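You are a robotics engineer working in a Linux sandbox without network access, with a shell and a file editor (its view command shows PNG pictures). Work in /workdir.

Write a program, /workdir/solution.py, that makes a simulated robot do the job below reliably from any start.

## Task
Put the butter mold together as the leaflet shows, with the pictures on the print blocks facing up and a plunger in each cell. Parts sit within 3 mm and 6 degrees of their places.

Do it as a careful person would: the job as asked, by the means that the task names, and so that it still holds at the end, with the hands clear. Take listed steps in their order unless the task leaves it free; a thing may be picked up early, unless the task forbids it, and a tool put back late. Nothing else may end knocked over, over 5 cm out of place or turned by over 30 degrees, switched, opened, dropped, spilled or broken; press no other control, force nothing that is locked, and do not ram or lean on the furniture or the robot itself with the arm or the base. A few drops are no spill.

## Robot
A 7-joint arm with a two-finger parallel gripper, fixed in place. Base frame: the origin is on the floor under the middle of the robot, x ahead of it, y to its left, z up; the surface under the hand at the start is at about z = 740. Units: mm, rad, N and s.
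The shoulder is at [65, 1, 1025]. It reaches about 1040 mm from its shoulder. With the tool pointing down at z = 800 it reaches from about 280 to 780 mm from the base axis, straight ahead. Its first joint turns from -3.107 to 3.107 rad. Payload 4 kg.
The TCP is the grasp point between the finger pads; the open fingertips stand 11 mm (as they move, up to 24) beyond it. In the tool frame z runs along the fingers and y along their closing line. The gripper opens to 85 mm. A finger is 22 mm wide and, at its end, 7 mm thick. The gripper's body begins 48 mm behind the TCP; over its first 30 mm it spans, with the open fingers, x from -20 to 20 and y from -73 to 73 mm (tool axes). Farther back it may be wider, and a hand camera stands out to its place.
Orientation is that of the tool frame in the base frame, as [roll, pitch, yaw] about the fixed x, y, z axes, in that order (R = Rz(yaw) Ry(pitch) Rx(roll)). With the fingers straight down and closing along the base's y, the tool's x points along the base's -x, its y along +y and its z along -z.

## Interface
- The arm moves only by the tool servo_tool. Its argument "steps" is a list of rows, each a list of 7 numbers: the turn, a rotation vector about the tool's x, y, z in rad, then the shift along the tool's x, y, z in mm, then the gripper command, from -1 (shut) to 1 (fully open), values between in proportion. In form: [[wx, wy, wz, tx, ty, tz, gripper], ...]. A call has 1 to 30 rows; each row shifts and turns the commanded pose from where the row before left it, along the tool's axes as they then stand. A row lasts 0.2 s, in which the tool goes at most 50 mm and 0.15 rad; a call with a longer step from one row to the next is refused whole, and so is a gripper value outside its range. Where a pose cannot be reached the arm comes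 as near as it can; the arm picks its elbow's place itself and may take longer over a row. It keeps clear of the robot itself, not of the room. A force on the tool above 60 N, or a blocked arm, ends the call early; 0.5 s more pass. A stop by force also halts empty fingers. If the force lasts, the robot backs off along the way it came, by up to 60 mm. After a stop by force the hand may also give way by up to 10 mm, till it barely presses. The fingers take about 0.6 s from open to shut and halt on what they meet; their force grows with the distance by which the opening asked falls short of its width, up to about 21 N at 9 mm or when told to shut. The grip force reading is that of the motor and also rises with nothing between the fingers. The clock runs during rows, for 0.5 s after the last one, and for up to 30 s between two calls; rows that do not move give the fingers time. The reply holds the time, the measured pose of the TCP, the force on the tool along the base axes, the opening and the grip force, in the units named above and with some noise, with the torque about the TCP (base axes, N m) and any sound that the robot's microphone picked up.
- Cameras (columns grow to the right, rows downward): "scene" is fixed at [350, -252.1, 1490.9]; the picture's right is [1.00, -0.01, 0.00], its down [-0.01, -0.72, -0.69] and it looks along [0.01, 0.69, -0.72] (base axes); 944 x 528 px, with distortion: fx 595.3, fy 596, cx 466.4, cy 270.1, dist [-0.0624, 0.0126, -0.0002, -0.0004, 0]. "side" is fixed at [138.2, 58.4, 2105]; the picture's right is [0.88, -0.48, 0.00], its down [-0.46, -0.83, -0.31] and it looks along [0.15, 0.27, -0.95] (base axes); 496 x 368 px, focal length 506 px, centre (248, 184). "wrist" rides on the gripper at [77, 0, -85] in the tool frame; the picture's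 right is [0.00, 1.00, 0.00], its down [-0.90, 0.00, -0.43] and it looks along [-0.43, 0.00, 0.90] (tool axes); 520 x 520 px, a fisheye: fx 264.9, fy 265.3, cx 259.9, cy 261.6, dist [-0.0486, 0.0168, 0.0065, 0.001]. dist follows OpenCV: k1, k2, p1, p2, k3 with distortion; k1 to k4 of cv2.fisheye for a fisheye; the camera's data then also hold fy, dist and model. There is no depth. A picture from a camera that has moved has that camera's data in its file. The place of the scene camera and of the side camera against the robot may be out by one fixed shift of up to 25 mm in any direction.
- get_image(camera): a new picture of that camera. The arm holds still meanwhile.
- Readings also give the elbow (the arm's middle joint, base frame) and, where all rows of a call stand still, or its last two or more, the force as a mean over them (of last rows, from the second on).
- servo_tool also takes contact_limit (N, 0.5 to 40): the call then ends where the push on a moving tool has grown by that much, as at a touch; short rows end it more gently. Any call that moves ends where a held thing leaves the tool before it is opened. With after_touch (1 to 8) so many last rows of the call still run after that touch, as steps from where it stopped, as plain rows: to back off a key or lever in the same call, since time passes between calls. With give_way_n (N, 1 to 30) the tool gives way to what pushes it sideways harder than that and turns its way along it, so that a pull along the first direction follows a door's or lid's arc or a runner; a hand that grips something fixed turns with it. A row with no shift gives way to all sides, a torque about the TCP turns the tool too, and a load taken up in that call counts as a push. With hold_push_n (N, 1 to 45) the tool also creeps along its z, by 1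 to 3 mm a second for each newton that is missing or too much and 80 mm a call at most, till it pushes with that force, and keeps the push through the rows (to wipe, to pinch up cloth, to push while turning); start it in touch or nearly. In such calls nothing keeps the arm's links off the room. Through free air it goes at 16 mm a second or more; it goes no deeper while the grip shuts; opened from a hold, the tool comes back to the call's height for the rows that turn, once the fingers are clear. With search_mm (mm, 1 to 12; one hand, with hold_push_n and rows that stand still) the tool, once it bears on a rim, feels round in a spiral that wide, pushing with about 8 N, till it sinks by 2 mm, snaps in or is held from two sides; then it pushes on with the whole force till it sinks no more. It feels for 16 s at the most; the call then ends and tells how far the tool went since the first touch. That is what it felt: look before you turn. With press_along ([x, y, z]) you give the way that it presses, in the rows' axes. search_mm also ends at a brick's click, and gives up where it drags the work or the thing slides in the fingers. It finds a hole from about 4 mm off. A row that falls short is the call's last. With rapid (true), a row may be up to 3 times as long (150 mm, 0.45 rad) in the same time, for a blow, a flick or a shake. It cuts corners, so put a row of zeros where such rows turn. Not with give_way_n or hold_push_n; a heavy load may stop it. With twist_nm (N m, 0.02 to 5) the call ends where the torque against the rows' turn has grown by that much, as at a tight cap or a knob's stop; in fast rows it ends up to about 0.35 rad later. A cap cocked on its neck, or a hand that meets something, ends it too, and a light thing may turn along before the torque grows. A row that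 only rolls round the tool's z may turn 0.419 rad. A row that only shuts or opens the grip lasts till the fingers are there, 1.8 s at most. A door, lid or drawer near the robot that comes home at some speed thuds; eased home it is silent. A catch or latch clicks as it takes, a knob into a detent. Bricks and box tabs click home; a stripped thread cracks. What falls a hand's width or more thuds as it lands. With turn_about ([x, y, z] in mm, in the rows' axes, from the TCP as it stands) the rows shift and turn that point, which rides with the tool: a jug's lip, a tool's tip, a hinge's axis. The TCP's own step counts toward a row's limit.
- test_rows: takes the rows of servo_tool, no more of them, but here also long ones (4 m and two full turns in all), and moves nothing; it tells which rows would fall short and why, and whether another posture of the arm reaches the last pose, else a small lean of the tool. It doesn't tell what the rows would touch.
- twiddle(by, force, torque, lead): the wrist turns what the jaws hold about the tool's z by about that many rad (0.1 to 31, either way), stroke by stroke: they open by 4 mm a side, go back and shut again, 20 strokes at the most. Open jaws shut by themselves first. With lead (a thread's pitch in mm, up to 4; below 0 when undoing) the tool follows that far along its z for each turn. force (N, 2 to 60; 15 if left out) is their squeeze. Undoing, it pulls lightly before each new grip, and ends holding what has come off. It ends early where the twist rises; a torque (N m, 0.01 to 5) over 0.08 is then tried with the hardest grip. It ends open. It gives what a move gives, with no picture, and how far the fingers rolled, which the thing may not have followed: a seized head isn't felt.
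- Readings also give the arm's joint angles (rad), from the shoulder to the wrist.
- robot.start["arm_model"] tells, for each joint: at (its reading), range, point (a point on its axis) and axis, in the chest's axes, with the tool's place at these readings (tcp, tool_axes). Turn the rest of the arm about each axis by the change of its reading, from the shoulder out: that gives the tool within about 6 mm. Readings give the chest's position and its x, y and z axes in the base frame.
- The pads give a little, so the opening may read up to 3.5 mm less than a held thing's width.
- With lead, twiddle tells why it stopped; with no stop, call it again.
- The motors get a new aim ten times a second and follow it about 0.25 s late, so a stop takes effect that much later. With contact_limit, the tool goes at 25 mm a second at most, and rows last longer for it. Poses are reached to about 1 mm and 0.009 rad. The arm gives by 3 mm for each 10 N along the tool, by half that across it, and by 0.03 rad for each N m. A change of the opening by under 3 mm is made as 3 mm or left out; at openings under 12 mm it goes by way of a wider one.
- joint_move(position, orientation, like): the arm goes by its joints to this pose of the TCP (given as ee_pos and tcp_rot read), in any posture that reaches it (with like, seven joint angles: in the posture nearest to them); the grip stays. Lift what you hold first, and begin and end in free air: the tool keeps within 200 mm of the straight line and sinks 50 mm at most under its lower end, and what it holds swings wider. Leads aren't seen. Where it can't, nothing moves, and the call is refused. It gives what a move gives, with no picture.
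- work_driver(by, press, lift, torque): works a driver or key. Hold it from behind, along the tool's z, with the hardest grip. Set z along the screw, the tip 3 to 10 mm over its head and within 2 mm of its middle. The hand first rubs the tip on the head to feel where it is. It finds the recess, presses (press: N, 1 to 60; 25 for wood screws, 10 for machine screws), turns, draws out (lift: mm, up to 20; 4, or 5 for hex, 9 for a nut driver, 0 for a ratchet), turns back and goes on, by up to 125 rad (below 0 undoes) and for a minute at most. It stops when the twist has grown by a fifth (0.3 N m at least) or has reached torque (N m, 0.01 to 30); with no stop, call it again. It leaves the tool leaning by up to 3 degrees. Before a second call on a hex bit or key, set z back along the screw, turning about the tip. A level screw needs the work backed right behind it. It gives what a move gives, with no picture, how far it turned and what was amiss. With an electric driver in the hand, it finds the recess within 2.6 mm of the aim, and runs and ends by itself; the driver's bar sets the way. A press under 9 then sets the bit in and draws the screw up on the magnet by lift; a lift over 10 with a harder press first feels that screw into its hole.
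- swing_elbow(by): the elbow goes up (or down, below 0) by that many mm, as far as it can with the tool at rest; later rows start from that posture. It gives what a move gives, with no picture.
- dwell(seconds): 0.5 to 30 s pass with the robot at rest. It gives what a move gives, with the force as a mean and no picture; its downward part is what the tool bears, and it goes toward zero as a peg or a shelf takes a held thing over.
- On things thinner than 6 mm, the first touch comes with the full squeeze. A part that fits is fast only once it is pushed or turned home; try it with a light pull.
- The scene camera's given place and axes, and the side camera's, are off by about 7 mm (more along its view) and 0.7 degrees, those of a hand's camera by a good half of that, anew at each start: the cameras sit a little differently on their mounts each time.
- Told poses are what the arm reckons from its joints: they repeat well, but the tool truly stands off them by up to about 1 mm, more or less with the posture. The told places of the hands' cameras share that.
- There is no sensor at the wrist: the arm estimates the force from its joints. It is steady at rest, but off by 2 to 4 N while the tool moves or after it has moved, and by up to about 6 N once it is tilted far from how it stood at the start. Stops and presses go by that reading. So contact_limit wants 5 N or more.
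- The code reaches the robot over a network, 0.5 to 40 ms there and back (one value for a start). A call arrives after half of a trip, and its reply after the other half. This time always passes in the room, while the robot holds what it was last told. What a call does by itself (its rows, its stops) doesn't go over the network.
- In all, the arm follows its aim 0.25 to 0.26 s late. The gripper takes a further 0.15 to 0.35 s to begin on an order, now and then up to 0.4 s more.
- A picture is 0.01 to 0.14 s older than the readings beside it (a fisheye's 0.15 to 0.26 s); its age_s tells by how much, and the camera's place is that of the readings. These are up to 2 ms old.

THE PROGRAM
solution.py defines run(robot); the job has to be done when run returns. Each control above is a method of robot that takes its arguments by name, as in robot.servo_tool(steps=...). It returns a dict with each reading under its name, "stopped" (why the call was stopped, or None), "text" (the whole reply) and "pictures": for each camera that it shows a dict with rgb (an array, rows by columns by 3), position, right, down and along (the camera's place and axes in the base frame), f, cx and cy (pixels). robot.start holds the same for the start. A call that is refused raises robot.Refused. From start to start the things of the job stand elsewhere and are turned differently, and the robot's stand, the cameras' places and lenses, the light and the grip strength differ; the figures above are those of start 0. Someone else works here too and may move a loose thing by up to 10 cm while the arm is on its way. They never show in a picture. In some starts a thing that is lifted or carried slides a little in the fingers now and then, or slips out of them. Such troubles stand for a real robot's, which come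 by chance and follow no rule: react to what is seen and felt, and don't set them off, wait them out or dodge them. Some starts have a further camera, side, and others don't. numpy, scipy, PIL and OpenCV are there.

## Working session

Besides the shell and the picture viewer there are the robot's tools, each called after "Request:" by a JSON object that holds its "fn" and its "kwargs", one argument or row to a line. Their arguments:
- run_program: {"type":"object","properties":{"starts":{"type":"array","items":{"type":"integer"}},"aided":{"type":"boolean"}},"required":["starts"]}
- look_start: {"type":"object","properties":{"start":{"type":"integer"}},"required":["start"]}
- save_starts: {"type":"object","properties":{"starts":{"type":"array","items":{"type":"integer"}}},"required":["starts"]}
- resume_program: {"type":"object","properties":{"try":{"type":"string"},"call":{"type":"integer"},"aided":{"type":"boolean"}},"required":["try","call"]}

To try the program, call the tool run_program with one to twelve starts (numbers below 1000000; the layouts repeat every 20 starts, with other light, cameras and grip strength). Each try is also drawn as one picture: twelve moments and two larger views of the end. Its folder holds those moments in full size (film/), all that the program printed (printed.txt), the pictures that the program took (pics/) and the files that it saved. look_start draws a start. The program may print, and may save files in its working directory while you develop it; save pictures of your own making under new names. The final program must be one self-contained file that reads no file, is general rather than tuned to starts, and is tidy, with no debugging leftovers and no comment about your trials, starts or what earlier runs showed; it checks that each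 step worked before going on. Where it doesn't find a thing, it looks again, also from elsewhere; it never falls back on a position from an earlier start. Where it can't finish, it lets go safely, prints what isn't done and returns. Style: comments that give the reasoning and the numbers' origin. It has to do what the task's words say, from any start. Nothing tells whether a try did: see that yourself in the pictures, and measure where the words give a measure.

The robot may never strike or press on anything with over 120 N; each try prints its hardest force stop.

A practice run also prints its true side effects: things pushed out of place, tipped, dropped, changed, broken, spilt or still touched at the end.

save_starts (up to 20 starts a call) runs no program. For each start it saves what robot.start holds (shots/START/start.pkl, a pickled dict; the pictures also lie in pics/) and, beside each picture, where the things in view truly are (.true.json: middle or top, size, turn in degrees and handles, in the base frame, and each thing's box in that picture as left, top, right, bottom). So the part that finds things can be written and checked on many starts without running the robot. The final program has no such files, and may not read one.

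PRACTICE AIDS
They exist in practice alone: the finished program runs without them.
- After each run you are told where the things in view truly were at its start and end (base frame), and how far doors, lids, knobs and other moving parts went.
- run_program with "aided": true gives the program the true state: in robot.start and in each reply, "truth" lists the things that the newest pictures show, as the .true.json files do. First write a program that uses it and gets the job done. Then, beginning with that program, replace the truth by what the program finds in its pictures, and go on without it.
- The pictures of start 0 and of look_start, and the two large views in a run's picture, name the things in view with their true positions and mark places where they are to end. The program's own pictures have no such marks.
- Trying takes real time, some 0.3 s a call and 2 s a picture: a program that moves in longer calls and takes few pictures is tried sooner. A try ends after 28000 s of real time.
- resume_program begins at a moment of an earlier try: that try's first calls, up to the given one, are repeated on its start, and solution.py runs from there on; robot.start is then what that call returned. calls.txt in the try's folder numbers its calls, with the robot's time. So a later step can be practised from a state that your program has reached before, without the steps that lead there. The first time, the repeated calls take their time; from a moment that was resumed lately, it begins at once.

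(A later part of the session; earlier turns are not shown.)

```bash
cd /workdir; cat src/20_vision.py src/22_search.py
```

```text
# ---------------------------------------------------------------- shapes

class Shape:
    """A part as boxes and one upright round peg (radius, foot, top), with points on its edges.

    Its origin is the middle of its underside. rounding is the radius of its edges, and border is
    half the side of a square printed on its top.
    """

    def __init__(self, name, boxes, peg=None, spacing=2.5, rounding=0.0, border=None):
        self.name, self.peg, self.rounding, self.border = name, peg, rounding, border
        self.boxes = np.array(boxes, float)
        self.solid = self.boxes
        if peg:
            r, foot, top = peg
            self.solid = np.concatenate([self.boxes, [box(-r, r, -r, r, foot, top)]])
        self.height = self.solid[:, 1, 2].max()
        self.half = self.solid[:, 1, :2].max(0)
        found = [self.edge_points(b, axis, a, c, spacing)
                 for b in self.boxes for axis in range(3) for a in (0, 1) for c in (0, 1)]
        self.points, self.along, self.outward = (np.concatenate(x) for x in zip(*found))
        self.bounds = np.array([[self.solid[:, 0].min(0), self.solid[:, 1].max(0)]])
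        self.skin = np.vstack([self.outline(np.array(eye))[0][::2] for eye in ((999, 0, 0), (0, 999, 0))]
                              if peg else [self.points[::2]])

    def edge_points(self, b, axis, side1, side2, spacing):
        """Points on one edge of a box, where it is an outer edge of the whole part too."""
        u, v = (axis + 1) % 3, (axis + 2) % 3
        length = b[1, axis] - b[0, axis]
        count = max(1, int((length - 2) / spacing), min(int(length / 1.5), 6 * (spacing <= 2)))
        points = np.zeros((count, 3))
        points[:, axis] = b[0, axis] + 1 + (np.arange(count) + 0.5) * (length - 2) / count
        points[:, u], points[:, v] = b[side1, u], b[side2, v]
        du, dv = np.eye(3)[u] * (2 * side1 - 1), np.eye(3)[v] * (2 * side2 - 1)
        for probe in (du + dv, du - dv, dv - du):
            points = points[box_distance(points + 0.1 * probe, self.boxes) > 0]
        return points, np.tile(np.eye(3)[axis], (len(points), 1)), np.tile(du + dv, (len(points), 1))

    def outline(self, eye):
        """Points, directions and outward sides of all edges, the peg's as seen from eye."""
        if not self.peg:
            return self.points, self.along, self.outward
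        r, foot, top = self.peg
        towards = np.arctan2(eye[1], eye[0])
        aside = np.arccos(min(r / max(np.hypot(eye[0], eye[1]), 1e-6), 1))
        levels = np.arange(foot + 2, top - 2, 2.5)
        rim = towards + np.linspace(aside + 0.2, 2 * np.pi - aside - 0.2, 9)
        angles = np.concatenate([np.repeat([towards - aside, towards + aside], len(levels)), rim])
        radial = np.stack([np.cos(angles), np.sin(angles), 0 * angles], 1)
        on_rim = (np.arange(len(angles)) >= 2 * len(levels))[:, None]
        points = r * radial + np.outer(np.concatenate([levels, levels, np.full(len(rim), top)]), (0, 0, 1))
        along = np.where(on_rim, np.cross((0, 0, 1), radial), (0, 0, 1))
        return (np.vstack([self.points, points]), np.vstack([self.along, along]),
                np.vstack([self.outward, radial + on_rim * (0, 0, 1)]))

    def rounded(self, points, along, outward, eye):
        """Where rounded edges show: at the outline where only one of their faces is seen, else midway."""
        corner = (outward ** 2).sum(1, keepdims=True) > 1.5
        side = np.cross(along, eye - points)
        side *= np.sign((side * outward).sum(1, keepdims=True)) / (np.linalg.norm(side, axis=1, keepdims=True) + 1e-9)
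        normal = np.where((side * outward).sum(1, keepdims=True) > 1, side, outward / np.sqrt(2))
        return points + corner * self.rounding * (normal - outward)

    def print_lines(self):
        """Points and directions of the printed square, short of its round corners."""
        quarters = [turn((0, 0, k * np.pi / 2)) for k in range(4)]
        side = [(self.border, y, self.height) for y in np.linspace(3 - self.border, self.border - 3, 16)]
        return np.vstack([side @ R.T for R in quarters]), np.repeat([R[:, 1] for R in quarters], len(side), axis=0)

    def flipped(self, T, axis):
        """T with the shape turned over about one of its axes, so that it takes up the same room."""
        middle = frame(self.bounds[0].mean(0))
        return stepped(T @ middle, np.pi * np.eye(6)[3 + axis]) @ inverse(middle)

    def cover(self):
        """Boxes that hide what lies behind them; the peg as a cross that stays inside its outline."""
        if not self.peg:
            return self.boxes
        r, foot, top = self.peg
        return np.concatenate([self.boxes, [box(-a * r, a * r, -b * r, b * r, foot, top - 0.5)
                                            for a, b in ((0.92, 0.38), (0.7, 0.7), (0.38, 0.92))]])


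class Thing:
    """A shape at a pose."""

    def __init__(self, shape, T):
        self.shape, self.T = shape, T

    def gap(self, other, far=25.0):
        """The distance between the two things, up to far; below zero where they overlap."""
        least = far
        for a, b in ((self, other), (other, self)):
            relative = inverse(b.T) @ a.T
            low, high = a.shape.bounds[0]
            middle, half = apply(relative, (low + high) / 2), np.abs(relative[:3, :3]) @ (high - low) / 2
            if box_distance(middle[None], b.shape.bounds + [-half, half])[0] > far:
                return far
            points = apply(relative, a.shape.skin)
            points = points[box_distance(points, b.shape.bounds) < far]
            if len(points):
                least = min(least, box_distance(points, b.shape.solid).min())
        return least


def fingertip(width):
    """How far the tips stand beyond the TCP: they swing on 57 mm links, from 11 mm open to 24 shut."""
    return 11 + 0.955 * (np.sqrt(57.15 ** 2 - (width / 2 - 4.9) ** 2) - 43.0)


def hand_boxes(width):
    """The hand at this opening in the tool frame, as measured in pictures. The first four are the fingers."""
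    tip, w = fingertip(width), width / 2
    boxes = [box(-11, 11, s * w, s * (w + 7), tip - 40, tip) for s in (-1, 1)]
    boxes += [box(-9, 9, s * (w + 7), s * (w + 13), tip - 40, tip - 4) for s in (-1, 1)]
    boxes += [box(-20, 20, s * w, s * (w + 15), tip - 55, tip - 39) for s in (-1, 1)]
    boxes += [box(-14, 14, s * w, s * (w + 31), tip - 62, tip - 41) for s in (-1, 1)]
    boxes += [box(-20, 20, s * 0.7 * w, s * (w + 10), -100, tip - 55) for s in (-1, 1)]
    knuckles = max(w + 31, 66)
    return np.array(boxes + [
        box(-20, 20, -20, 20, -100, -48),
        box(-14, 14, -knuckles, knuckles, -110, -55), box(-55, 42, -42, 42, -310, -78),
        box(42, 103, -17, 17, -125, -76), box(30, 78, -48, 48, -170, -130)], float)


@functools.lru_cache(None)
def hand_shape(width):
    return Shape("hand", hand_boxes(width))


# ---------------------------------------------------------------- pictures

class View:
    """One picture of the wrist camera, with the camera's pose and the hand's pose and opening."""

    def __init__(self, picture, camera, tool, width):
        self.rgb, self.camera, self.tool, self.width = picture["rgb"], camera, tool, width
        self.focal = np.array([picture["f"], picture["fy"]])
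        self.centre = np.array([picture["cx"], picture["cy"]])
        self.dist = picture["dist"]
        self.smooth = cv2.GaussianBlur(self.rgb.astype(np.float32), (0, 0), 0.7)
        self.layers = [self.smooth]

    def shared_with(self, other):
        """A view with only the edges that both pictures have: those of the hand and of what it holds."""
        both = copy.copy(self)
        both.layers = self.layers + other.layers
        return both

    @property
    def eye(self):
        return self.camera[:3, 3]

    def project(self, points):
        c = (points - self.eye) @ self.camera[:3, :3]
        r = np.hypot(c[..., 0], c[..., 1]) + 1e-9
        return self.centre + self.focal * c[..., :2] * (self.radius(np.arctan2(r, c[..., 2])) / r)[..., None]

    def radius(self, angle):
        """OpenCV's fisheye model."""
        a2, k = np.minimum(angle, 1.3) ** 2, self.dist
        return angle * (1 + a2 * (k[0] + a2 * (k[1] + a2 * (k[2] + a2 * k[3]))))

    def rays(self):
        """The sight lines of every second pixel."""
        rows, columns = self.rgb.shape[:2]
        pixels = (np.dstack(np.meshgrid(np.arange(0, columns, 2), np.arange(0, rows, 2))) - self.centre) / self.focal
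        r, angles = np.linalg.norm(pixels, axis=2) + 1e-9, np.linspace(0, 1.6, 200)
        angle = np.interp(r, self.radius(angles), angles)
        return np.dstack([pixels * (np.sin(angle) / r)[..., None], np.cos(angle)]) @ self.camera[:3, :3].T

    def inside(self, pixels, margin=6):
        size = np.array(self.rgb.shape[1::-1])
        # The fisheye's image circle has a radius of some 280 px.
        return (((pixels > margin) & (pixels < size - 1 - margin)).all(-1)
                & (np.linalg.norm(pixels - self.centre, axis=-1) < 278 - margin))

    def sample(self, pixels, image=None):
        pixels = pixels.astype(np.float32)
        image = self.smooth if image is None else image
        return cv2.remap(image, pixels[..., 0], pixels[..., 1], cv2.INTER_LINEAR, borderMode=cv2.BORDER_REPLICATE)

    def shows(self, points, others=(), slack=1.0):
        """Which points are in the picture and hidden neither by the hand nor by the other things."""
        ok = self.inside(self.project(points))
        for T, boxes in [(thing.T, thing.shape.cover()) for thing in others] + [(self.tool, hand_boxes(self.width)[:-2])]:
            back = inverse(T)
            ok[ok] = ~blocked(apply(back, points[ok]), apply(back, self.eye), boxes + [[-slack], [slack]])
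        return ok


class Edges:
    """The edges of a shape that one view shows, and the picture's contrast across each."""

    STEP = 0.5

    def __init__(self, shape, T, view, others, reach):
        eye = apply(inverse(T), view.eye)
        points, along, outward = shape.outline(eye)
        printed = np.zeros(len(points), bool)
        if shape.border and eye[2] - shape.height > 0.5 * np.linalg.norm(eye) and np.linalg.norm(eye) < 0.8 * view.focal[0]:
            # From close by, the printed square is crisper than the rounded edges next to it, and takes their place.
            lower = points[:, 2] < shape.height - 0.5
            lines, ways = shape.print_lines()
            points, along = np.vstack([points[lower], lines]), np.vstack([along[lower], ways])
            outward = np.vstack([outward[lower], np.tile((0, 0, 1), (len(lines), 1))])
            printed = np.arange(len(points)) >= lower.sum()
        seen = ~blocked(points + 0.05 * outward, eye, shape.cover())
        seen[seen] = view.shows(apply(T, points[seen]), others)
        points, along, printed = shape.rounded(points, along, outward, eye)[seen], along[seen], printed[seen]
        pixels = view.project(apply(T, points))
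        tangent = view.project(apply(T, points + along)) - pixels
        scale = np.linalg.norm(tangent, axis=1)
        keep = scale > 0.2
        self.view, self.points, self.pixels = view, points[keep], pixels[keep]
        tangent = tangent[keep] / scale[keep, None]
        self.normal = tangent[:, ::-1] * (-1, 1)
        self.offsets = np.arange(-reach, reach + 0.01, self.STEP)
        self.contrast = np.zeros((len(self.points), len(self.offsets)), np.float32)
        self.crowded = np.zeros(len(self.points), bool)
        if not len(self.points):
            return
        across = np.arange(-reach - self.STEP, reach + self.STEP + 0.01, self.STEP)
        lines = self.pixels[:, None] + across[None, :, None] * self.normal[:, None]
        self.contrast += 1
        for layer in view.layers:
            colours = sum(view.sample(lines + side * tangent[:, None], layer) for side in (-1.2, 0, 1.2)) / 3
            steps = np.linalg.norm(colours[:, 2:] - colours[:, :-2], axis=2) / np.sqrt(3)
            # A printed line is a dip in brightness, not a step.
            dips = 8 * np.maximum(cv2.blur(np.diff(colours.mean(2), 2, axis=1), (3, 1)), 0)
            self.contrast *= np.where(printed[keep, None], dips, steps) ** (1 / len(view.layers))
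        # Two edges under 3.5 px apart blur into each other, so neither shows its true place.
        i, j = cKDTree(self.pixels).query_pairs(4.5, output_type="ndarray").T
        offside = np.linalg.norm(np.cross(self.points[j] - self.points[i], along[keep][i]), axis=1)
        close = ((np.abs(((self.pixels[j] - self.pixels[i]) * self.normal[i]).sum(1)) < 3.5) & (offside > 1.5)
                 & (np.abs((tangent[i] * tangent[j]).sum(1)) > 0.9))
        self.crowded[i[close]] = self.crowded[j[close]] = True

    def moves(self, T, camera_step=None):
        """How far each edge moves across itself in the picture if the part stands at T."""
        points = apply(T, self.points)
        if camera_step is not None:
            camera = self.view.camera
            points = apply(camera @ inverse(stepped(camera, camera_step)), points)
        return ((self.view.project(points) - self.pixels) * self.normal).sum(1)

    def slopes(self, T, pivot=np.eye(4)):
        return np.stack([self.moves(stepped(T @ pivot, step) @ inverse(pivot)) for step in np.eye(6) * 1e-3], 1) / 1e-3

    def peaks(self, spread):
        """The offset of the likeliest picture edge for each model edge, and its contrast."""
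        c = self.contrast
        summit = (c[:, 1:-1] >= c[:, :-2]) & (c[:, 1:-1] > c[:, 2:])
        score = summit * np.sqrt(c[:, 1:-1]) * np.exp(-0.5 * (self.offsets[1:-1] / spread) ** 2)
        best, rows = score.argmax(1) + 1, np.arange(len(c))
        left, middle, right = c[rows, best - 1], c[rows, best], c[rows, best + 1]
        fine = 0.5 * (left - right) / np.minimum(left - 2 * middle + right, -1e-6)
        return self.offsets[best] + self.STEP * np.clip(fine, -1, 1), middle * (score.max(1, initial=0) > 0)

    def weights(self, spread):
        offset, contrast = self.peaks(spread)
        weight = contrast ** 2 / (contrast ** 2 + 16) / (1 + (offset / (0.4 * spread)) ** 2) ** 2
        return offset, weight * np.where(self.crowded, 0.1, 1)


def snap(shape, T, views, others, ranges, pivot=np.eye(4)):
    """The pose whose edges meet the most contrast, within the ranges along and about the axes of pivot."""
    ranges = np.asarray(ranges, float)
    travels = ranges * np.repeat([1, max(*shape.half, shape.height / 2)], 3)
    reach = min(45, int(1.5 * travels.max() * max(v.focal[0] / np.linalg.norm(v.eye - T[:3, 3]) for v in views)) + 6)
    # Trials lie 0.7 mm apart, or as much wider as keeps their number under 30000.
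    for spacing in 0.7 * 1.15 ** np.arange(30):
        counts = 2 * np.ceil(travels / spacing).astype(int) + 1
        if counts.prod() < 30000:
            break
    trials = np.array(list(itertools.product(*(np.linspace(-r, r, n) for r, n in zip(ranges, counts)))))
    # Of two poses that look alike, the nearer one wins.
< truncated lines 280-301 >
...there.
    """
    prior = T if prior is None else prior
    stiffness = np.diag(1 / np.asarray(doubt, float) ** 2)
    for spread in spreads:
        away = inverse(prior @ pivot) @ T @ pivot
        H, g = stiffness.copy(), -stiffness @ parts_of(away)
        for view in views:
            edges = Edges(shape, T, view, others, int(2.5 * spread) + 1)
            if len(edges.points):
                offset, weight = edges.weights(spread)
                J = edges.slopes(T, pivot)
                # Neighbouring points err alike, so each counts as good to a whole pixel only.
                H += J.T @ (J * weight[:, None])
                g += J.T @ (offset * weight)
        T = stepped(T @ pivot, np.linalg.solve(H, g)) @ inverse(pivot)
    return T, agreement(shape, T, views, others)


def support(shape, T, views, others):
    """How many points on the shape's visible edges lie on an edge in the pictures, and how many there are."""
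    hits = total = 0
    for view in views:
        edges = Edges(shape, T, view, others, 3)
        if len(edges.points):
            offset, contrast = edges.peaks(1.5)
            clear = ~edges.crowded
            hits += ((np.abs(offset) < 1.0) & (contrast > 2.5))[clear].sum()
            total += clear.sum()
    return hits, total


def agreement(shape, T, views, others):
    hits, total = support(shape, T, views, others)
    return hits / max(total, 25)


def evidence(shape, T, views, others):
    """Like agreement, but it takes a good many points to reach a high value."""
    hits, total = support(shape, T, views, others)
    return hits / (total + 40)


def ink(shape, T, views, others):
    """The share of dark dots in the middle of the shape's top, from the squarest view of it; None if it is hidden."""
    line = np.linspace(-13, 13, 18)
    points = apply(T, [(x, y, shape.height + 0.2) for x in line for y in line])
    best, share = 0.25, None
    for view in views:
        seen, sight = view.shows(points, others), view.eye - points.mean(0)
        quality = seen.mean() * sight @ T[:3, 2] / np.linalg.norm(sight)
        if quality > best:
            greys = view.sample(view.project(points[seen])[None])[0].mean(1)
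            best, share = quality, (greys < 0.8 * np.quantile(greys, 0.8)).mean()
    return share


def advantage(shape, T, rival, view, others):
    """How many more edge points the view bears out for T than for rival.

    Only points count that the two poses put over 2 px apart: gloss and shade shift an edge by up to a pixel.
    """
    total = 0
    for sign, a, b in ((1, T, rival), (-1, rival, T)):
        edges = Edges(shape, a, view, others, 30)
        if len(edges.points):
            moves = edges.moves(b)
            here, there = ((edges.contrast * (np.abs(edges.offsets - at[:, None]) < 0.6)).max(1) for at in (0 * moves, moves))
            total += sign * ((here - there) / (here + there + 3))[np.abs(moves) > 2].sum()
    return total / 2


# ---------------------------------------------------------------- searching

# A colour is told by three logarithms, taken against the table's colour so that exposure and
# colour cast drop out: green, red over green, green over blue. These are the ranges of each stuff.
STUFFS = {
    "table": ((-0.6, 0.15), (-0.07, 0.07), (-0.09, 0.09)),
    "marble": ((0.12, 2.0), (-0.06, 0.06), (-0.06, 0.08)),
    "paper": ((-0.08, 0.3), (0.035, 0.10), (0.08, 0.20)),
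    "light wood": ((-0.65, 0.4), (0.10, 0.33), (0.30, 0.70)),
    "dark wood": ((-1.80, -0.6), (0.19, 0.41), (0.14, 0.48)),
    "red tray": ((-1.80, -0.5), (0.50, 1.20), (-0.10, 0.30)),
    "green tray": ((-1.60, -0.3), (-0.60, -0.12), (0.10, 0.50)),
}


def likeness(colours, stuff, table_colour):
    """From 1 for colours inside the stuff's ranges to 0 for those well outside."""
    r, g, b = np.moveaxis(np.log(np.maximum(colours, 4) / table_colour), -1, 0)
    like = 1
    for value, (low, high), fade in zip((g, r - g, g - b), STUFFS[stuff], (0.15, 0.05, 0.07)):
        like = like * np.clip(1 + np.minimum(value - low, high - value) / fade, 0, 1)
    return like


def woodiness(colours, table_colour):
    """Like likeness, for either wood in any light: redder than the greys, and yellower than the red tray."""
    r, g, b = np.moveaxis(np.log(np.maximum(colours, 4) / table_colour), -1, 0)
    return np.clip(1 + np.minimum(r - g - 0.12, g - b - 0.75 * (r - g) + 0.08) / 0.04, 0, 1)


def edge_field(image, faint):
    """Edges as complex numbers: twice their direction, and a size that levels off at 1 above faint."""
    slope = cv2.Sobel(image, cv2.CV_32F, 1, 0) / 8 + 1j * cv2.Sobel(image, cv2.CV_32F, 0, 1) / 8
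    field = (np.atleast_3d(slope) ** 2).mean(2)
    return field / (np.abs(field) + faint ** 2)


class Map:
    """The views laid out flat at one height and averaged. Only what lies at that height stays sharp."""

    def __init__(self, views, centre, half, step, stuff, table_colour):
        self.step = step
        count = 4 * int(half / step / 2)
        line = (np.arange(count) - count // 2) * step
        self.points = np.dstack([*np.meshgrid(line, line), np.zeros((count, count))]) + centre
        self.edges, self.like, self.weight = 0, 0, 0
        for view in views:
            coarse = self.points[2::4, 2::4].reshape(-1, 3)
            # Near and steep sights count most: they are sharper, and less is hidden in them.
            way = view.eye - coarse
            weight = view.shows(coarse) * (300 * way[:, 2] / (way ** 2).sum(1)) ** 3
            weight = cv2.erode(weight.reshape(count // 4, -1).astype(np.float32), np.ones((3, 3)))
            weight = cv2.resize(weight, (count, count))
            colours = view.sample(view.project(self.points))
            self.edges = self.edges + weight * edge_field(colours, 1.5 * step)
            self.like = self.like + weight * likeness(colours, stuff, table_colour)
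            self.weight = self.weight + weight
        self.edges, self.like = self.edges / (self.weight + 0.01), self.like / (self.weight + 0.01)

    def matches(self, shape, level, yaws, most):
        """The poses at which the shape's cut at this level best fits the map's edges and colour."""
        count = int((np.hypot(*shape.half) + 10) / self.step)
        line = np.arange(-count, count + 1) * self.step
        grid = np.dstack([*np.meshgrid(line, line), np.full((len(line), len(line)), level - 0.5)]).reshape(-1, 3)
        cut = shape.boxes[(shape.boxes[:, 0, 2] < level - 0.5) & (shape.boxes[:, 1, 2] > level - 0.5)]
        cut = cut + [[-0.01, -0.01, -99], [0.01, 0.01, 99]]
        best, best_yaw = np.full(self.like.shape, -1.0), np.zeros(self.like.shape)
        for yaw in yaws:
            gap = box_distance(grid @ turn((0, 0, yaw)), cut).reshape(len(line), -1).astype(np.float32)
            inside = cv2.GaussianBlur((gap < 0.1).astype(np.float32), (0, 0), 0.8)
            ring = ((gap > 2) & (gap < 9)).astype(np.float32)
            colour = cv2.filter2D(self.like.astype(np.float32), -1, inside / inside.sum() - 0.6 * ring / ring.sum())
            back = np.exp(-2j * yaw)
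            outline = (edge_field(inside, 0.2) * back).real.astype(np.float32)
            edges = cv2.filter2D((self.edges * back).real.astype(np.float32), -1, outline / np.abs(outline).sum())
            score = np.sqrt(np.maximum(colour, 0) * np.maximum(edges, 0))
            best_yaw[score > best] = yaw
            best = np.maximum(best, score)
        rows, columns = np.nonzero((best == cv2.dilate(best, np.ones((9, 9)))) & (best > 0.15))
        order = np.argsort(-best[rows, columns])[:most]
        return [(best[i, j], flat(*(self.points[i, j] - (0, 0, level)), best_yaw[i, j]))
                for i, j in zip(rows[order], columns[order])]


def depths(eye, rays, things, slack):
    """How far each ray runs till it meets one of the things, each grown by slack."""
    depth, grow = np.full(rays.shape[:2], np.inf), [[-slack], [slack]]
    for thing in things:
        start, ways = apply(inverse(thing.T), [eye]), rays @ thing.T[:3, :3]
        low, high = thing.shape.bounds[0] + grow
        towards = (low + high) / 2 - start[0]
        near = np.linalg.norm(np.cross(ways, towards), axis=2) < np.linalg.norm(high - low) / 2
        depth[near] = np.minimum(depth[near], first_hit(start, ways[near], thing.shape.solid + grow))
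    return depth


def edge_share(points, views, sights):
    """For each point, the share of views that show an edge there. sights holds how far each view sees."""
    hits, planes, looks = 0, 0, 1
    for view, sight in zip(views, sights):
        pixels = view.project(points)
        columns, rows = np.clip(np.rint(pixels).astype(int), 0, np.array(view.rgb.shape[1::-1]) - 1).T
        seen = view.inside(pixels) & (np.linalg.norm(points - view.eye, axis=1) < sight[rows // 2, columns // 2] + 4)
        field = ndimage.gaussian_filter(edge_field(view.smooth, 2), 0.8)[rows, columns]
        size, angle = seen * np.abs(field), np.angle(field) / 2
        # An edge in a picture stands for a plane through the eye; those of a true edge share one line.
        slopes = np.stack([view.project(points + step) - pixels for step in np.eye(3)], 1)
        normal = (slopes * np.stack([np.cos(angle), np.sin(angle)], 1)[:, None]).sum(2)
        normal /= np.linalg.norm(normal, axis=1, keepdims=True)
        hits, looks = hits + size, looks + seen
        planes = planes + size[:, None, None] * normal[:, None] * normal[:, :, None]
    return np.maximum(hits - 12 * np.linalg.eigvalsh(planes)[:, 0], 0) / looks


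class Hull:
    """The space round a place where the views show wood that no known thing accounts for.

    A part fits where none of it reaches into empty space, and its edges run along the hull's surface
    and along lines that many views show. In a heap only those lines tell the parts apart.
    """

    STEP = 3.0

    def __init__(self, views, corner, size, wooden, plain, top, table_colour):
        """corner lies on the table, and top is the convex outline of the table's top."""
        self.corner = corner
        counts = (np.array(size) / self.STEP).astype(int)
        points = corner + self.STEP * np.indices(counts).reshape(3, -1).T
        votes, against, sights = np.zeros(len(points)), np.zeros(len(points)), []
        for view in views:
            left = np.nonzero(against < 1.5)[0]
            pixels = view.project(points[left])
            inside = view.inside(pixels)
            left, (columns, rows) = left[inside], np.rint(pixels[inside]).astype(int).T
            rays = view.rays()
            hand = Thing(Shape("hand", hand_boxes(view.width)[:-2], spacing=99), view.tool)
            wood, other = depths(view.eye, rays, wooden + [hand], 2.5), depths(view.eye, rays, plain, -0.5)
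            # The floor beyond the table has the colour of wood too.
            ground = view.eye[:2] + rays[..., :2] * (view.eye[2] - corner[2]) / np.maximum(-rays[..., 2:], 0.01)
            telling = (other < wood) & ((ground @ top.equations[:, :2].T + top.equations[:, 2]).max(2) < 0)
            like = woodiness(view.smooth, table_colour)[rows, columns]
            sights.append(np.minimum(wood, other))
            seen = np.linalg.norm(points[left] - view.eye, axis=1) < sights[-1][rows // 2, columns // 2]
            against[left] += seen * (1 - like)
            votes[left] += seen * like * telling[rows // 2, columns // 2]
        empty = against > 0.7 + 0.1 * votes
        for thing in wooden + plain:
            local = apply(inverse(thing.T), points[~empty])
            solid = box_distance(local, thing.shape.bounds) < 0
            solid[solid] = box_distance(local[solid], thing.shape.solid) < -0.5
            empty[~empty] = solid
        self.full = ndimage.binary_opening((~empty & (votes > 1.5)).reshape(counts), np.ones((2, 2, 2)))
        outside, beside, within = (ndimage.distance_transform_edt(mask, self.STEP)
                                   for mask in (empty.reshape(counts), ~self.full, np.pad(self.full, 1)))
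        near, lines = beside < 1.5 * self.STEP, np.zeros(counts)
        lines[near] = edge_share(points[near.ravel()], views, sights)
        off_line = ndimage.distance_transform_edt(lines < np.quantile(np.r_[lines[self.full], 1], 0.9), self.STEP)
        # Distances count from the faces between the cells, not from their middles.
        outside, off_surface = (np.maximum(d - self.STEP / 2, 0) for d in (outside, beside + within[1:-1, 1:-1, 1:-1]))
        self.misfit = ndimage.gaussian_filter(
            0.5 * outside + 0.07 * np.minimum(off_surface, 9) + 0.3 * np.minimum(off_line, 12) - 3 * lines, 0.5)
        # The hull's separate lumps, those that most views agree on first.
        labels, _ = ndimage.label(self.full)
        weights = np.bincount(labels.ravel(), votes ** 3)[1:]
        self.lumps = [corner + self.STEP * np.argwhere(labels == 1 + i) for i in np.argsort(-weights)[:4]]

    def misfits(self, points, turns, middles):
        cells = (points @ np.swapaxes(turns, -1, -2) + middles[..., None, :] - self.corner) / self.STEP
        values = ndimage.map_coordinates(self.misfit, np.moveaxis(cells, -1, 0), order=1, mode="nearest")
        return (values + np.maximum(-cells[..., 2], 0) * self.STEP).mean(-1)

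    def matches(self, shape, lump, most):
        """The poses at which the shape fits the lump best, found by a random search whose steps shrink."""
        if len(lump) * self.STEP ** 3 < 0.3 * np.ptp(shape.boxes, axis=1).prod(1).sum():
            return []
        chance = np.random.default_rng(0)
        middle = shape.skin.mean(0)
        points = chance.permutation(shape.skin - middle)[:70]
        # A turn is measured by how far it moves the points, so a long part turns more freely about its length.
        levers = np.sqrt(points.var(0).sum() - points.var(0))
        turns, middles = Rotation.random(6000, random_state=chance).as_matrix(), chance.choice(lump, 6000)
        misfits = self.misfits(points, turns, middles)
        for size, count in zip(np.geomspace(6, 0.5, 20), np.geomspace(300, 60, 20).astype(int)):
            best = np.argsort(misfits)[:count]
            steps = chance.normal(0, size, (count, 16, 6))
            steps[:, 0] = 0
            swings = Rotation.from_rotvec(steps[..., 3:].reshape(-1, 3) / levers).as_matrix().reshape(count, 16, 3, 3)
            turns, middles = turns[best, None] @ swings, middles[best, None] + steps[..., :3]
            misfits = self.misfits(points, turns, middles)
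            turns, middles, misfits = (a[np.arange(count), misfits.argmin(1)] for a in (turns, middles, misfits))
        found = []
        for i in np.argsort(misfits):
            T = frame(middles[i] - turns[i] @ middle, turns[i])
            if len(found) < most and misfits[i] < 3.1 and all(
                    cKDTree(apply(other, shape.skin)).query(apply(T, shape.skin))[0].max() > 6 for other in found):
                found.append(T)
        return found
```

```bash
cd /workdir; sed -n 275,305p src/20_vision.py; cat src/23_calib.py src/25_parts.py src/30_arm.py
```

```text
        counts = 2 * np.ceil(travels / spacing).astype(int) + 1
        if counts.prod() < 30000:
            break
    trials = np.array(list(itertools.product(*(np.linspace(-r, r, n) for r, n in zip(ranges, counts)))))
    # Of two poses that look alike, the nearer one wins.
    scores = -2 * ((trials / (ranges + 1e-9)) ** 2).sum(1)
    for view in views:
        edges = Edges(shape, T, view, others, reach)
        some = np.arange(0, len(edges.points), len(edges.points) // 200 + 1)
        if len(some):
            contrast = np.sqrt(cv2.GaussianBlur(edges.contrast[some], (7, 1), 1.5))
            index = (trials @ edges.slopes(T, pivot)[some].T + reach) / Edges.STEP
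            index = np.clip(np.rint(index).astype(int), 0, contrast.shape[1] - 1)
            scores += (contrast - contrast.mean(1, keepdims=True))[np.arange(len(some)), index].sum(1)
    return stepped(T @ pivot, trials[scores.argmax()]) @ inverse(pivot)


def level_ranges(shape, shift):
    """Ranges for snap within which a standing thing's ends move by shift."""
    return shift, shift, 0, 0, 0, shift / shape.half.max()


def fit(shape, T, views, others, doubt, prior=None, pivot=np.eye(4), spreads=(2.5, 1.5, 1.0, 0.8)):
    """Lays the shape's edges onto those in the views.

    doubt says how far the pose may be from the prior, along and about the axes of pivot, a frame
    that rides with the shape. Returns the pose and the agreement there.
    """
    prior = T if prior is None else prior
    stiffness = np.diag(1 / np.asarray(doubt, float) ** 2)
    for spread in spreads:


# ---------------------------------------------------------------- the wrist camera's mount

# The mount as the task gives it; the true one is off by some 4 mm and 0.007 rad at each start.
MOUNT = frame((76.7, 0, -84.5), turn((-0.349, -0.3485, 1.5425)))
MOUNT_DOUBT = np.array([4, 4, 4, 0.007, 0.007, 0.007])


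def calibrate(shape, T, views):
    """The camera's mount and the pose of a level thing, from views of it with the hand at various turns."""
    corners = np.array(list(itertools.product(*shape.boxes[0].T)))

    def poses(x):
        for view in views:
            view.camera = view.tool @ stepped(MOUNT, x[4:])
        return stepped(T, (*x[:3], 0, 0, x[3]))

    def misses(x, seen):
        points = apply(poses(x), corners)
        return np.concatenate([trust * (view.project(points) - pixels).ravel() for view, pixels, trust in seen]
                              + [x[4:] / MOUNT_DOUBT])

    # Each view is first fitted by itself, so that no edge is taken for its neighbour.
    x = np.zeros(10)
    for shift in (14, 8, 4):
        seen = []
        for view in views:
            own = snap(shape, poses(x), [view], (), (shift, shift, 0, 0, 0, shift / 350))
            own, agreed = fit(shape, own, [view], (), (6, 6, 8, 0.015, 0.015, 0.02), spreads=(4, 3, 2, 1.5, 1))
            seen.append((view, view.project(apply(own, corners)), agreed ** 6))
        x = least_squares(misses, x, loss="soft_l1", x_scale=np.r_[4, 4, 4, 0.01, MOUNT_DOUBT], args=(seen,)).x
    for spread in (2.5, 1.5, 1.0, 0.8):
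        H = np.diag(np.r_[np.full(4, 1e-6), MOUNT_DOUBT ** -2.0])
        g, pose = -H @ x, poses(x)
        for view in views:
            edges = Edges(shape, pose, view, (), int(2.5 * spread) + 1)
            if len(edges.points):
                offset, weight = edges.weights(spread)
                J = np.column_stack([edges.slopes(pose)[:, [0, 1, 2, 5]]]
                                    + [edges.moves(pose, step) / 1e-3 for step in np.eye(6) * 1e-3])
                H += J.T @ (J * weight[:, None])
                g += J.T @ (offset * weight)
        x = x + np.linalg.solve(H, g)
    return stepped(MOUNT, x[4:]), poses(x)


# ---------------------------------------------------------------- the parts
# Sizes were measured by laying the edges onto close pictures from several sides.

BOTH = (-1, 1)
PITCH = 54.0
GROOVES = PITCH * np.arange(-2, 3)
CELLS = PITCH * (np.arange(4) - 1.5)

BASE = Shape("base", [box(-158, 158, -58, 58, 0, 14), box(-146.6, 146.6, -21.4, 21.4, 14, 19.1)]
             + [box(-158, 158, s * 34.6, s * 58, 14, 24) for s in BOTH]
             + [box(s * 146.6, s * 158, -34.6, 34.6, 14, 24) for s in BOTH]
             + [box(s * 103.1, s * 146.6, -21.4, 21.4, 19.1, 24) for s in BOTH]
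             + [box(x - 4.8, x + 4.8, -21.4, 21.4, 19.1, 24) for x in GROOVES[1:-1]], spacing=4)
BOARD = Shape("board", [box(-123.3, 123.3, -6.05, 1.1, 0, 62.2)]
              + [box(x - 21.7, x + 21.7, 1.1, 6.05, 0, 62.2) for x in CELLS]
              + [box(s * 113.2, s * 123.3, 1.1, 6.05, 0, 62.2) for s in BOTH]
              + [box(s * 123.3, s * 138.2, -6.05, 6.05, 0, 56.1) for s in BOTH]
              + [box(s * 138.2, s * 145.9, -6.05, 6.05, 0, 62.2) for s in BOTH], spacing=3, rounding=0.85)
DIVIDER = Shape("divider", [box(-5.05, 5.05, -26.4, 26.4, 0, 66.3)], spacing=2, rounding=2.3)
BLOCK = Shape("block", [box(-21.1, 21.1, -21.1, 21.1, 0, 20)], rounding=1.0, border=18.35)
CLAMP = Shape("clamp", [box(-7, 7, -43.5, 43.5, 22.5, 34.2)] + [box(-7, 7, s * 34.5, s * 43.5, 0, 22.5) for s in BOTH],
              peg=(6.85, 34.2, 53.3), spacing=2, rounding=1.0)
PLUNGER = Shape("plunger", [box(-20.8, 20.8, -20.8, 20.8, 0, 13.7)], peg=(7.93, 13.7, 71), rounding=0.6)

# The leaflet is a stiff sheet that leans back by 0.52 rad; its lower edge is what the search looks for.
SHEET = Shape("leaflet", [box(-212, 212, 0, 1, 0, 308)], spacing=8)
SHEET_FOOT = Shape("leaflet", [box(-212, 212, 0, 30, 0, 1)], spacing=50)
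SHEET_ROOM = Shape("leaflet", [box(-217, 217, -6, 150, -4, 318)], spacing=4)
SHEET_LEAN = 0.52
TABLE = Shape("table", [box(-2000, 2000, -2000, 2000, -50, 0)], spacing=1000)
TRAY_FLOOR = 4.0


def tray_shape(length, width):
    x, y = length / 2 + 1, width / 2 + 1
    return Shape("tray", [box(-x, x, -y, y, 0, TRAY_FLOOR)] + [box(-x, x, s * y, s * (y - 8), 0, 12) for s in BOTH]
                 + [box(s * x, s * (x - 8), -y, y, 0, 12) for s in BOTH], spacing=4)


# The strips on the green tray between which boards and dividers stand.
BOARD_HOLDER = Shape("holder", [box(a * 88, a * 112, b * 7, b * 11.3, 0, 12) for a in BOTH for b in BOTH], spacing=4)
DIVIDER_HOLDER = Shape("holder", [box(s * 6, s * 10.3, -20, 20, 0, 12) for s in BOTH], spacing=4)

LEANS = (0, 0.15, 0.3, 0.45, 0.6, -0.15, -0.3)
QUARTERS = np.pi / 2 * np.arange(4)
ALL_ROUND = np.pi / 8 * np.arange(16)


class Grip:
    """One way to hold a part, in the part's frame.

    tool is the hand's pose; pads is a frame amid the held faces, with y along the closing line
    and z along the peg if that is what is held; cost is 0 for a firm hold and 1 for none.
    """

    def __init__(self, shape, tool, pads, width, on_peg, cost=0.0):
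        self.shape, self.tool, self.pads, self.width, self.on_peg, self.cost = shape, tool, pads, width, on_peg, cost

    @property
    def grips(self):
        """A single grip serves as an Approach with no choice."""
        return [self]

    def drawn_back(self, T):
        """The hand's pose straight behind its hold of the part at T, with the fingertips 28 mm clear of it."""
        tool, points, tip = T @ self.tool, apply(T, self.shape.skin), fingertip(self.width)
        behind = tip - apply(inverse(tool), points)[:, 2].min()
        above = points[:, 2].max() - apply(tool, [(x, 0, tip) for x in (-11, 11)])[:, 2].min()
        return tool @ frame((0, 0, -28 - min(behind, above / max(-tool[2, 2], 0.1))))

    def keeps(self, width):
        """Whether this opening shows a hold. It reads up to 3.5 mm low, and a block held by its corners may turn square."""
        return 0.65 * self.width < width < self.width + 2.5

    def fits(self):
        """Whether the hand gets there and shuts without touching the rest of the part."""
        part = Thing(self.shape, np.eye(4))
        return all(Thing(hand_shape(int(self.width + room)), self.tool @ frame((0, 0, -back))).gap(part) > 0.8
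                   for room, back in ((3, 0), (12, 0), (12, 15)))


class Approach:
    """One attitude of the hand at a handle, for parts that lie fallen or far off."""

    PAD = np.array([(x, 0, z) for x in np.arange(-10, 11, 2) for z in np.arange(-29, 0, 2)])

    def __init__(self, shape, handle, heading, lean):
        self.shape, (self.face, self.half, self.width, self.on_peg) = shape, handle
        self.hand = hand_pose((0, 0, 0), heading, lean)
        self.tool = self.face @ self.hand @ frame((0, 0, -fingertip(self.width)))

    def grips(self):
        """Its holds, the firmest first. Each point of PAD stands for 4 mm2; 40 mm2 carry these light parts."""
        grips = []
        for aside, depth in itertools.product(np.arange(-25, 26, 5), np.arange(-33, 22, 1.5)):
            points = apply(self.hand, self.PAD + (aside, 0, depth))
            points = points[(np.abs(points[:, ::2]) < self.half).all(1)]
            if len(points) >= 10:
                cost = 0.7 * max(1 - len(points) / 70, 0) ** 2 + 0.005 * np.linalg.norm(points.mean(0))
                grips.append(Grip(self.shape, self.tool @ frame((aside, 0, depth)), self.face @ frame(points.mean(0)),
                                  self.width, self.on_peg, cost))
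        return sorted(grips, key=lambda grip: grip.cost)


def sides(corners):
    """The handles on a box: for each pair of sides that the fingers span, its frame, half sizes and width."""
    low, high = np.array(corners, float)
    axes = (np.eye(3), turn((0, 0, np.pi / 2)), turn((np.pi / 2, 0, 0)))
    sizes = [np.abs(R.T @ (high - low)) for R in axes]
    return [(frame((low + high) / 2, R), size[::2] / 2, size[1], False) for R, size in zip(axes, sizes) if size[1] < 70]


def ridges(radius, foot, top, heading=0.0):
    """The handles on a peg or on two opposite upright edges. The pads touch along a line, which counts as 8 mm wide."""
    return [(flat(0, 0, (foot + top) / 2, heading + quarter), np.array([4, (top - foot) / 2]), 2 * radius, True)
            for quarter in QUARTERS[:2]]


class Kind:
    """How a kind of part is found, held and put in.

    stuff, level: the colour and height of the face that is searched for; period: the turn after
    which the part looks the same; width: what the fingers close on; tips: the fingertips' height
    over the part's underside; headings: the turns of the hand against the part that give a hold;
    seats: the part's places on the base; entry: how far above its seat it can first touch the mold;
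    snag: the least height at which it can catch; handles: where else it can be held in need;
    rests: the ways it can lie on the table, as turns from upright, listed by how many handlings from upright they are.
    """

    def __init__(self, shape, stuff, level, period, width, tips, headings, seats, entry, snag, handles, rests):
        self.shape, self.name, self.stuff, self.level, self.period = shape, shape.name, stuff, level, period
        self.seats, self.entry, self.snag = seats, entry, snag
        self.rests = [[turn(np.pi / 2 * np.array(quarters)) for quarters in stage] for stage in [[(0, 0, 0)]] + rests]
        self.approaches = [Approach(shape, *choice)
                           for choice in itertools.product(handles, QUARTERS[::2], np.pi / 12 * np.arange(24))]
        self.turns = [flat(0, 0, 0, yaw) for yaw in np.arange(0, 6.28, period)]
        self.grips = []
        depth = (shape.height - tips) / 2
        for heading, lean in itertools.product(headings, LEANS):
            # The pads meet the part halfway up the held stretch. A lean dips one corner of the 22 mm wide fingers.
            pads = flat(0, 0, tips + depth * np.cos(lean) + 11 * abs(np.sin(lean)), heading)
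            tool = hand_pose(pads[:3, 3], heading, lean) @ frame((0, 0, depth - fingertip(width)))
            self.grips.append(Grip(shape, tool, pads, width, bool(shape.peg)))
            self.grips[-1].fits = True


# Until the boards are in, a knock can slide a block across the mold as far as the base's rim.
BLOCK_PLAY = 13.5

# The leaflet's steps 2 to 6, in its order. The fingertips end 3 mm over the base (blocks), over the
# dividers (plungers) and just over the clamp's bar.
BLOCKS = Kind(BLOCK, "light wood", level=20, period=np.pi / 2, width=42, tips=7.5, headings=QUARTERS,
              seats=[flat(x, 0, 19.1) for x in CELLS], entry=5, snag=4,
              handles=sides(BLOCK.boxes[0]) + ridges(29.8, 0, 20, np.pi / 4),
              rests=[[(1, 0, 0), (-1, 0, 0), (0, 1, 0), (0, -1, 0)], [(2, 0, 0)]])
# No finger gets under a board that lies flat, so it is stood on its end first.
BOARDS = Kind(BOARD, "light wood", level=62, period=2 * np.pi, width=12, tips=34, headings=QUARTERS[::2],
              seats=[flat(0, -28, 14), flat(0, 28, 14, np.pi)], entry=25, snag=4.5,
              handles=sides(box(-45, 45, -6.05, 6.05, 0, 62.2)),
              rests=[[(0, 1, 0), (0, -1, 0)], [(1, 0, 0), (-1, 0, 0), (2, 0, 0)]])
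DIVIDERS = Kind(DIVIDER, "dark wood", level=66, period=np.pi, width=10, tips=42, headings=QUARTERS[1::2],
                seats=[flat(x, 0, 24) for x in GROOVES], entry=52, snag=15, handles=sides(DIVIDER.boxes[0]),
                rests=[[(1, 0, 0), (-1, 0, 0), (0, 1, 0), (0, -1, 0)]])
DIVIDERS.rests[0].append(turn((np.pi, 0, 0)))
CLAMPS = Kind(CLAMP, "dark wood", level=34, period=np.pi, width=14, tips=35.5, headings=ALL_ROUND,
              seats=[flat(s * 130.75, 0, 47.6) for s in BOTH], entry=28, snag=4,
              handles=ridges(*CLAMP.peg) + [handle for b in CLAMP.boxes for handle in sides(b)],
              rests=[[(0, 1, 0), (0, -1, 0)]])
# A plunger lies on an edge of its foot and the end of its peg, 1.14 quarter turns from upright.
PLUNGERS = Kind(PLUNGER, "light wood", level=13.5, period=np.pi / 2, width=16, tips=53.5, headings=ALL_ROUND,
                seats=[flat(x, 0, 39.1) for x in CELLS], entry=51, snag=15,
                handles=ridges(*PLUNGER.peg) + ridges(*PLUNGER.peg, np.pi / 4) + sides(PLUNGER.boxes[0]),
                rests=[[(1.14, 0, 0), (-1.14, 0, 0), (0, 1.14, 0), (0, -1.14, 0)]])
STEPS = (BLOCKS, BOARDS, DIVIDERS, CLAMPS, PLUNGERS)


class Part(Thing):
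    """A loose part, or with seat (an index into its kind's seats) one that is in the mold."""

    def __init__(self, kind, T):
        # A divider is the same either way up.
        super().__init__(kind.shape, DIVIDER.flipped(T, 0) if kind is DIVIDERS and T[2, 2] < 0 else T)
        self.kind, self.seat, self.checked = kind, None, False

    @property
    def middle(self):
        return apply(self.T, self.shape.bounds[0].mean(0))

    @property
    def level(self):
        return tilt_of(self.T) < 1e-6


# ---------------------------------------------------------------- the arm

class Arm:
    """Moves the tool to poses in the base frame and keeps the newest readings."""

    def __init__(self, robot):
        self.robot = robot
        self.read(robot.start)
        self.aim = self.pose
        self.grip = 1.0
        model = robot.start["arm_model"]
        points = np.array(model["point"]) + robot.start["chest position"]
        self.shoulder = np.array([points[0, 0], points[0, 1], points[1, 2]])
        self.upper = np.linalg.norm(points[3] - points[1])
        self.fore = np.linalg.norm(points[5] - points[3])
        self.hand = np.linalg.norm(np.array(model["tcp"]) - model["point"][5])

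    def read(self, reply):
        self.reply = reply
        self.pose = frame(reply["ee_pos"], Rotation.from_euler("xyz", reply["tcp_rot"]).as_matrix())
        self.width = reply["gripper_width"]

    def bearing(self, p):
        return np.arctan2(p[1] - self.shoulder[1], p[0] - self.shoulder[0])

    def joints(self, T):
        """The joint angles for T with the elbow straight up, or None beyond the reach."""
        wrist = T[:3, 3] - self.hand * T[:3, 2]
        way = wrist - self.shoulder
        far = np.linalg.norm(way)
        bend = (far ** 2 - self.upper ** 2 - self.fore ** 2) / (2 * self.upper * self.fore)
        if abs(bend) > 1:
            return None
        q1, q4 = self.bearing(wrist), np.arccos(bend)
        q2 = np.arccos(way[2] / far) - np.arctan2(self.fore * np.sin(q4), self.upper + self.fore * bend)
        M = (turn((0, 0, q1)) @ turn((0, q2 + q4, 0))).T @ T[:3, :3]
        q5, q6 = np.arctan2(M[1, 2], M[0, 2]), np.arccos(np.clip(M[2, 2], -1, 1))
        q7 = wrap(np.pi - np.arctan2(M[2, 1], -M[2, 0]))
        return np.array([q1, q2, 0, q4, -q5, q6, q7])

    def reaches(self, T, easy=False):
        """Within reach, and clear of the stretched elbow, the straight wrist and the wrist's stop.

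        The forearm rolls far only under a well bent wrist, where it needn't roll fast. The wrist also
        keeps away from the first joint's axis, near which the shoulder can flip over.
        easy allows a little more, for poses that the arm only passes.
        """
        q, more = self.joints(T), 0.08 * easy
        return (q is not None and 0.45 - more < q[3] < 2.4 and 0.2 - more < q[5] < 1.95
                and abs(q[4]) < np.clip(0.5 + 2.5 * q[5], 1.3, 2.6) + more and abs(q[6]) < 2.85 + more
                and np.linalg.norm((T[:3, 3] - self.hand * T[:3, 2] - self.shoulder)[:2]) > 240 * (1 - more))

    def wrist(self, T):
        """The hand's heading against the arm's bearing."""
        return wrap(np.arctan2(T[0, 1], -T[1, 1]) - self.bearing(T[:3, 3]))

    def path(self, start, goal, speed=1.0):
        """Poses a row apart along a straight line, eased at both ends.

        The wrist turns the way round that does not cross its stop, which lies where the
        camera points at the robot.
        """
        swing = self.wrist(goal) - self.wrist(start) + wrap(self.bearing(goal[:3, 3]) - self.bearing(start[:3, 3]))
        lean = rotvec_of((turn((0, 0, swing)) @ start[:3, :3]).T @ goal[:3, :3])
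        shift = goal[:3, 3] - start[:3, 3]
        # The easing peaks at 1.5 times the mean step; a row takes 50 mm and 0.15 rad at most.
        rows = max(np.linalg.norm(shift) / 32, (abs(swing) + np.linalg.norm(lean)) / 0.095)
        s = np.linspace(0, 1, int(rows / speed) + 2)[1:]
        return [frame(start[:3, 3] + u * shift, turn((0, 0, u * swing)) @ start[:3, :3] @ turn(u * lean))
                for u in s * s * (3 - 2 * s)]

    def follow(self, poses, **options):
        """Runs through the poses, one a row. Returns why it stopped early, or None."""
        for done in range(0, len(poses), 30):
            rows, start = [], self.aim
            for T in poses[done:done + 30]:
                step = inverse(self.aim) @ T
                rows.append([float(v) for v in (*rotvec_of(step[:3, :3]), *step[:3, 3], self.grip)])
                self.aim = T
            self.read(self.robot.servo_tool(steps=rows, **options))
            stop = self.reply["stopped"]
            if stop and "row's line" in stop:
                line = (self.aim - start)[:3, 3]
                share = (self.pose - start)[:3, 3] @ line / max(line @ line, 1e-9)
                self.aim = stepped(start, share * parts_of(inverse(start) @ self.aim))
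                return stop
            if stop or np.linalg.norm((self.pose - self.aim)[:3, 3]) > 5:
                self.aim = self.pose
                return stop or "fell short"
        return None

    def move(self, *goals, speed=1.0):
        """Goes through the goals and rests for two rows, so that a picture shows the end pose."""
        poses = [self.aim]
        for goal in goals:
            poses += self.path(poses[-1], goal, speed)
        stop = self.follow(poses[1:] + poses[-1:] * 2)
        # The motors land within 0.6 mm and 0.0055 rad of their aim; any more means that the aim has drifted.
        shift, swing = (self.pose - self.aim)[:3, 3], rotvec_of(self.pose[:3, :3] @ self.aim[:3, :3].T)
        self.aim = frame(self.aim[:3, 3] + shift - np.clip(shift, -0.6, 0.6),
                         turn(swing - np.clip(swing, -0.0055, 0.0055)) @ self.aim[:3, :3])
        return stop

    def press(self, goal, limit):
        """Goes slowly straight to goal, or until the push has grown by limit. Returns why it stopped, or None."""
        rows = int(np.linalg.norm(goal[:3, 3] - self.aim[:3, 3]) / 3) + 1
        step = parts_of(inverse(self.aim) @ goal)
        poses = [stepped(self.aim, step * u) for u in np.linspace(0, 1, rows + 1)[1:]]
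        return self.follow(poses + poses[-1:], contact_limit=limit)

    def rub(self, offsets, push):
        """Pushes down with a steady force while going through these sideways offsets (30 at most)."""
        down = [float(v) for v in -self.aim[2, :3]]
        self.follow([shifted(self.aim, offset) for offset in offsets], hold_push_n=push, press_along=down)
        # The aim has crept along, and lies 0.3 mm deeper than the tool for each newton.
        self.aim = shifted(self.aim, (self.pose[2, 3] - 0.3 * push - self.aim[2, 3]) * UP)

    def set_opening(self, width):
        grip = float(np.clip(width / 42.5 - 1, -1, 1))
        if grip != self.grip:
            self.grip = grip
            self.follow([self.aim])

    def raise_elbow(self):
        """The elbow drifts aside as the hand turns. Returns whether the arm is back in the posture that plans count on."""
        if abs(self.reply["joint angles"][2]) > 0.4:
            self.read(self.robot.swing_elbow(by=300))
        planned = self.joints(self.pose)
        return planned is None or np.abs(planned - self.reply["joint angles"]).max() < 1.5

    def unfold(self, T):
        """Goes to T by the joints, into the posture with the elbow up; along a straight line if that is refused."""
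        try:
            self.read(self.robot.joint_move(
                position=[float(v) for v in T[:3, 3]],
                orientation=[float(v) for v in Rotation.from_matrix(T[:3, :3]).as_euler("xyz")],
                like=[float(v) for v in self.joints(T)]))
            self.aim = self.pose if self.reply["stopped"] else T
        except self.robot.Refused:
            self.move(T)
```

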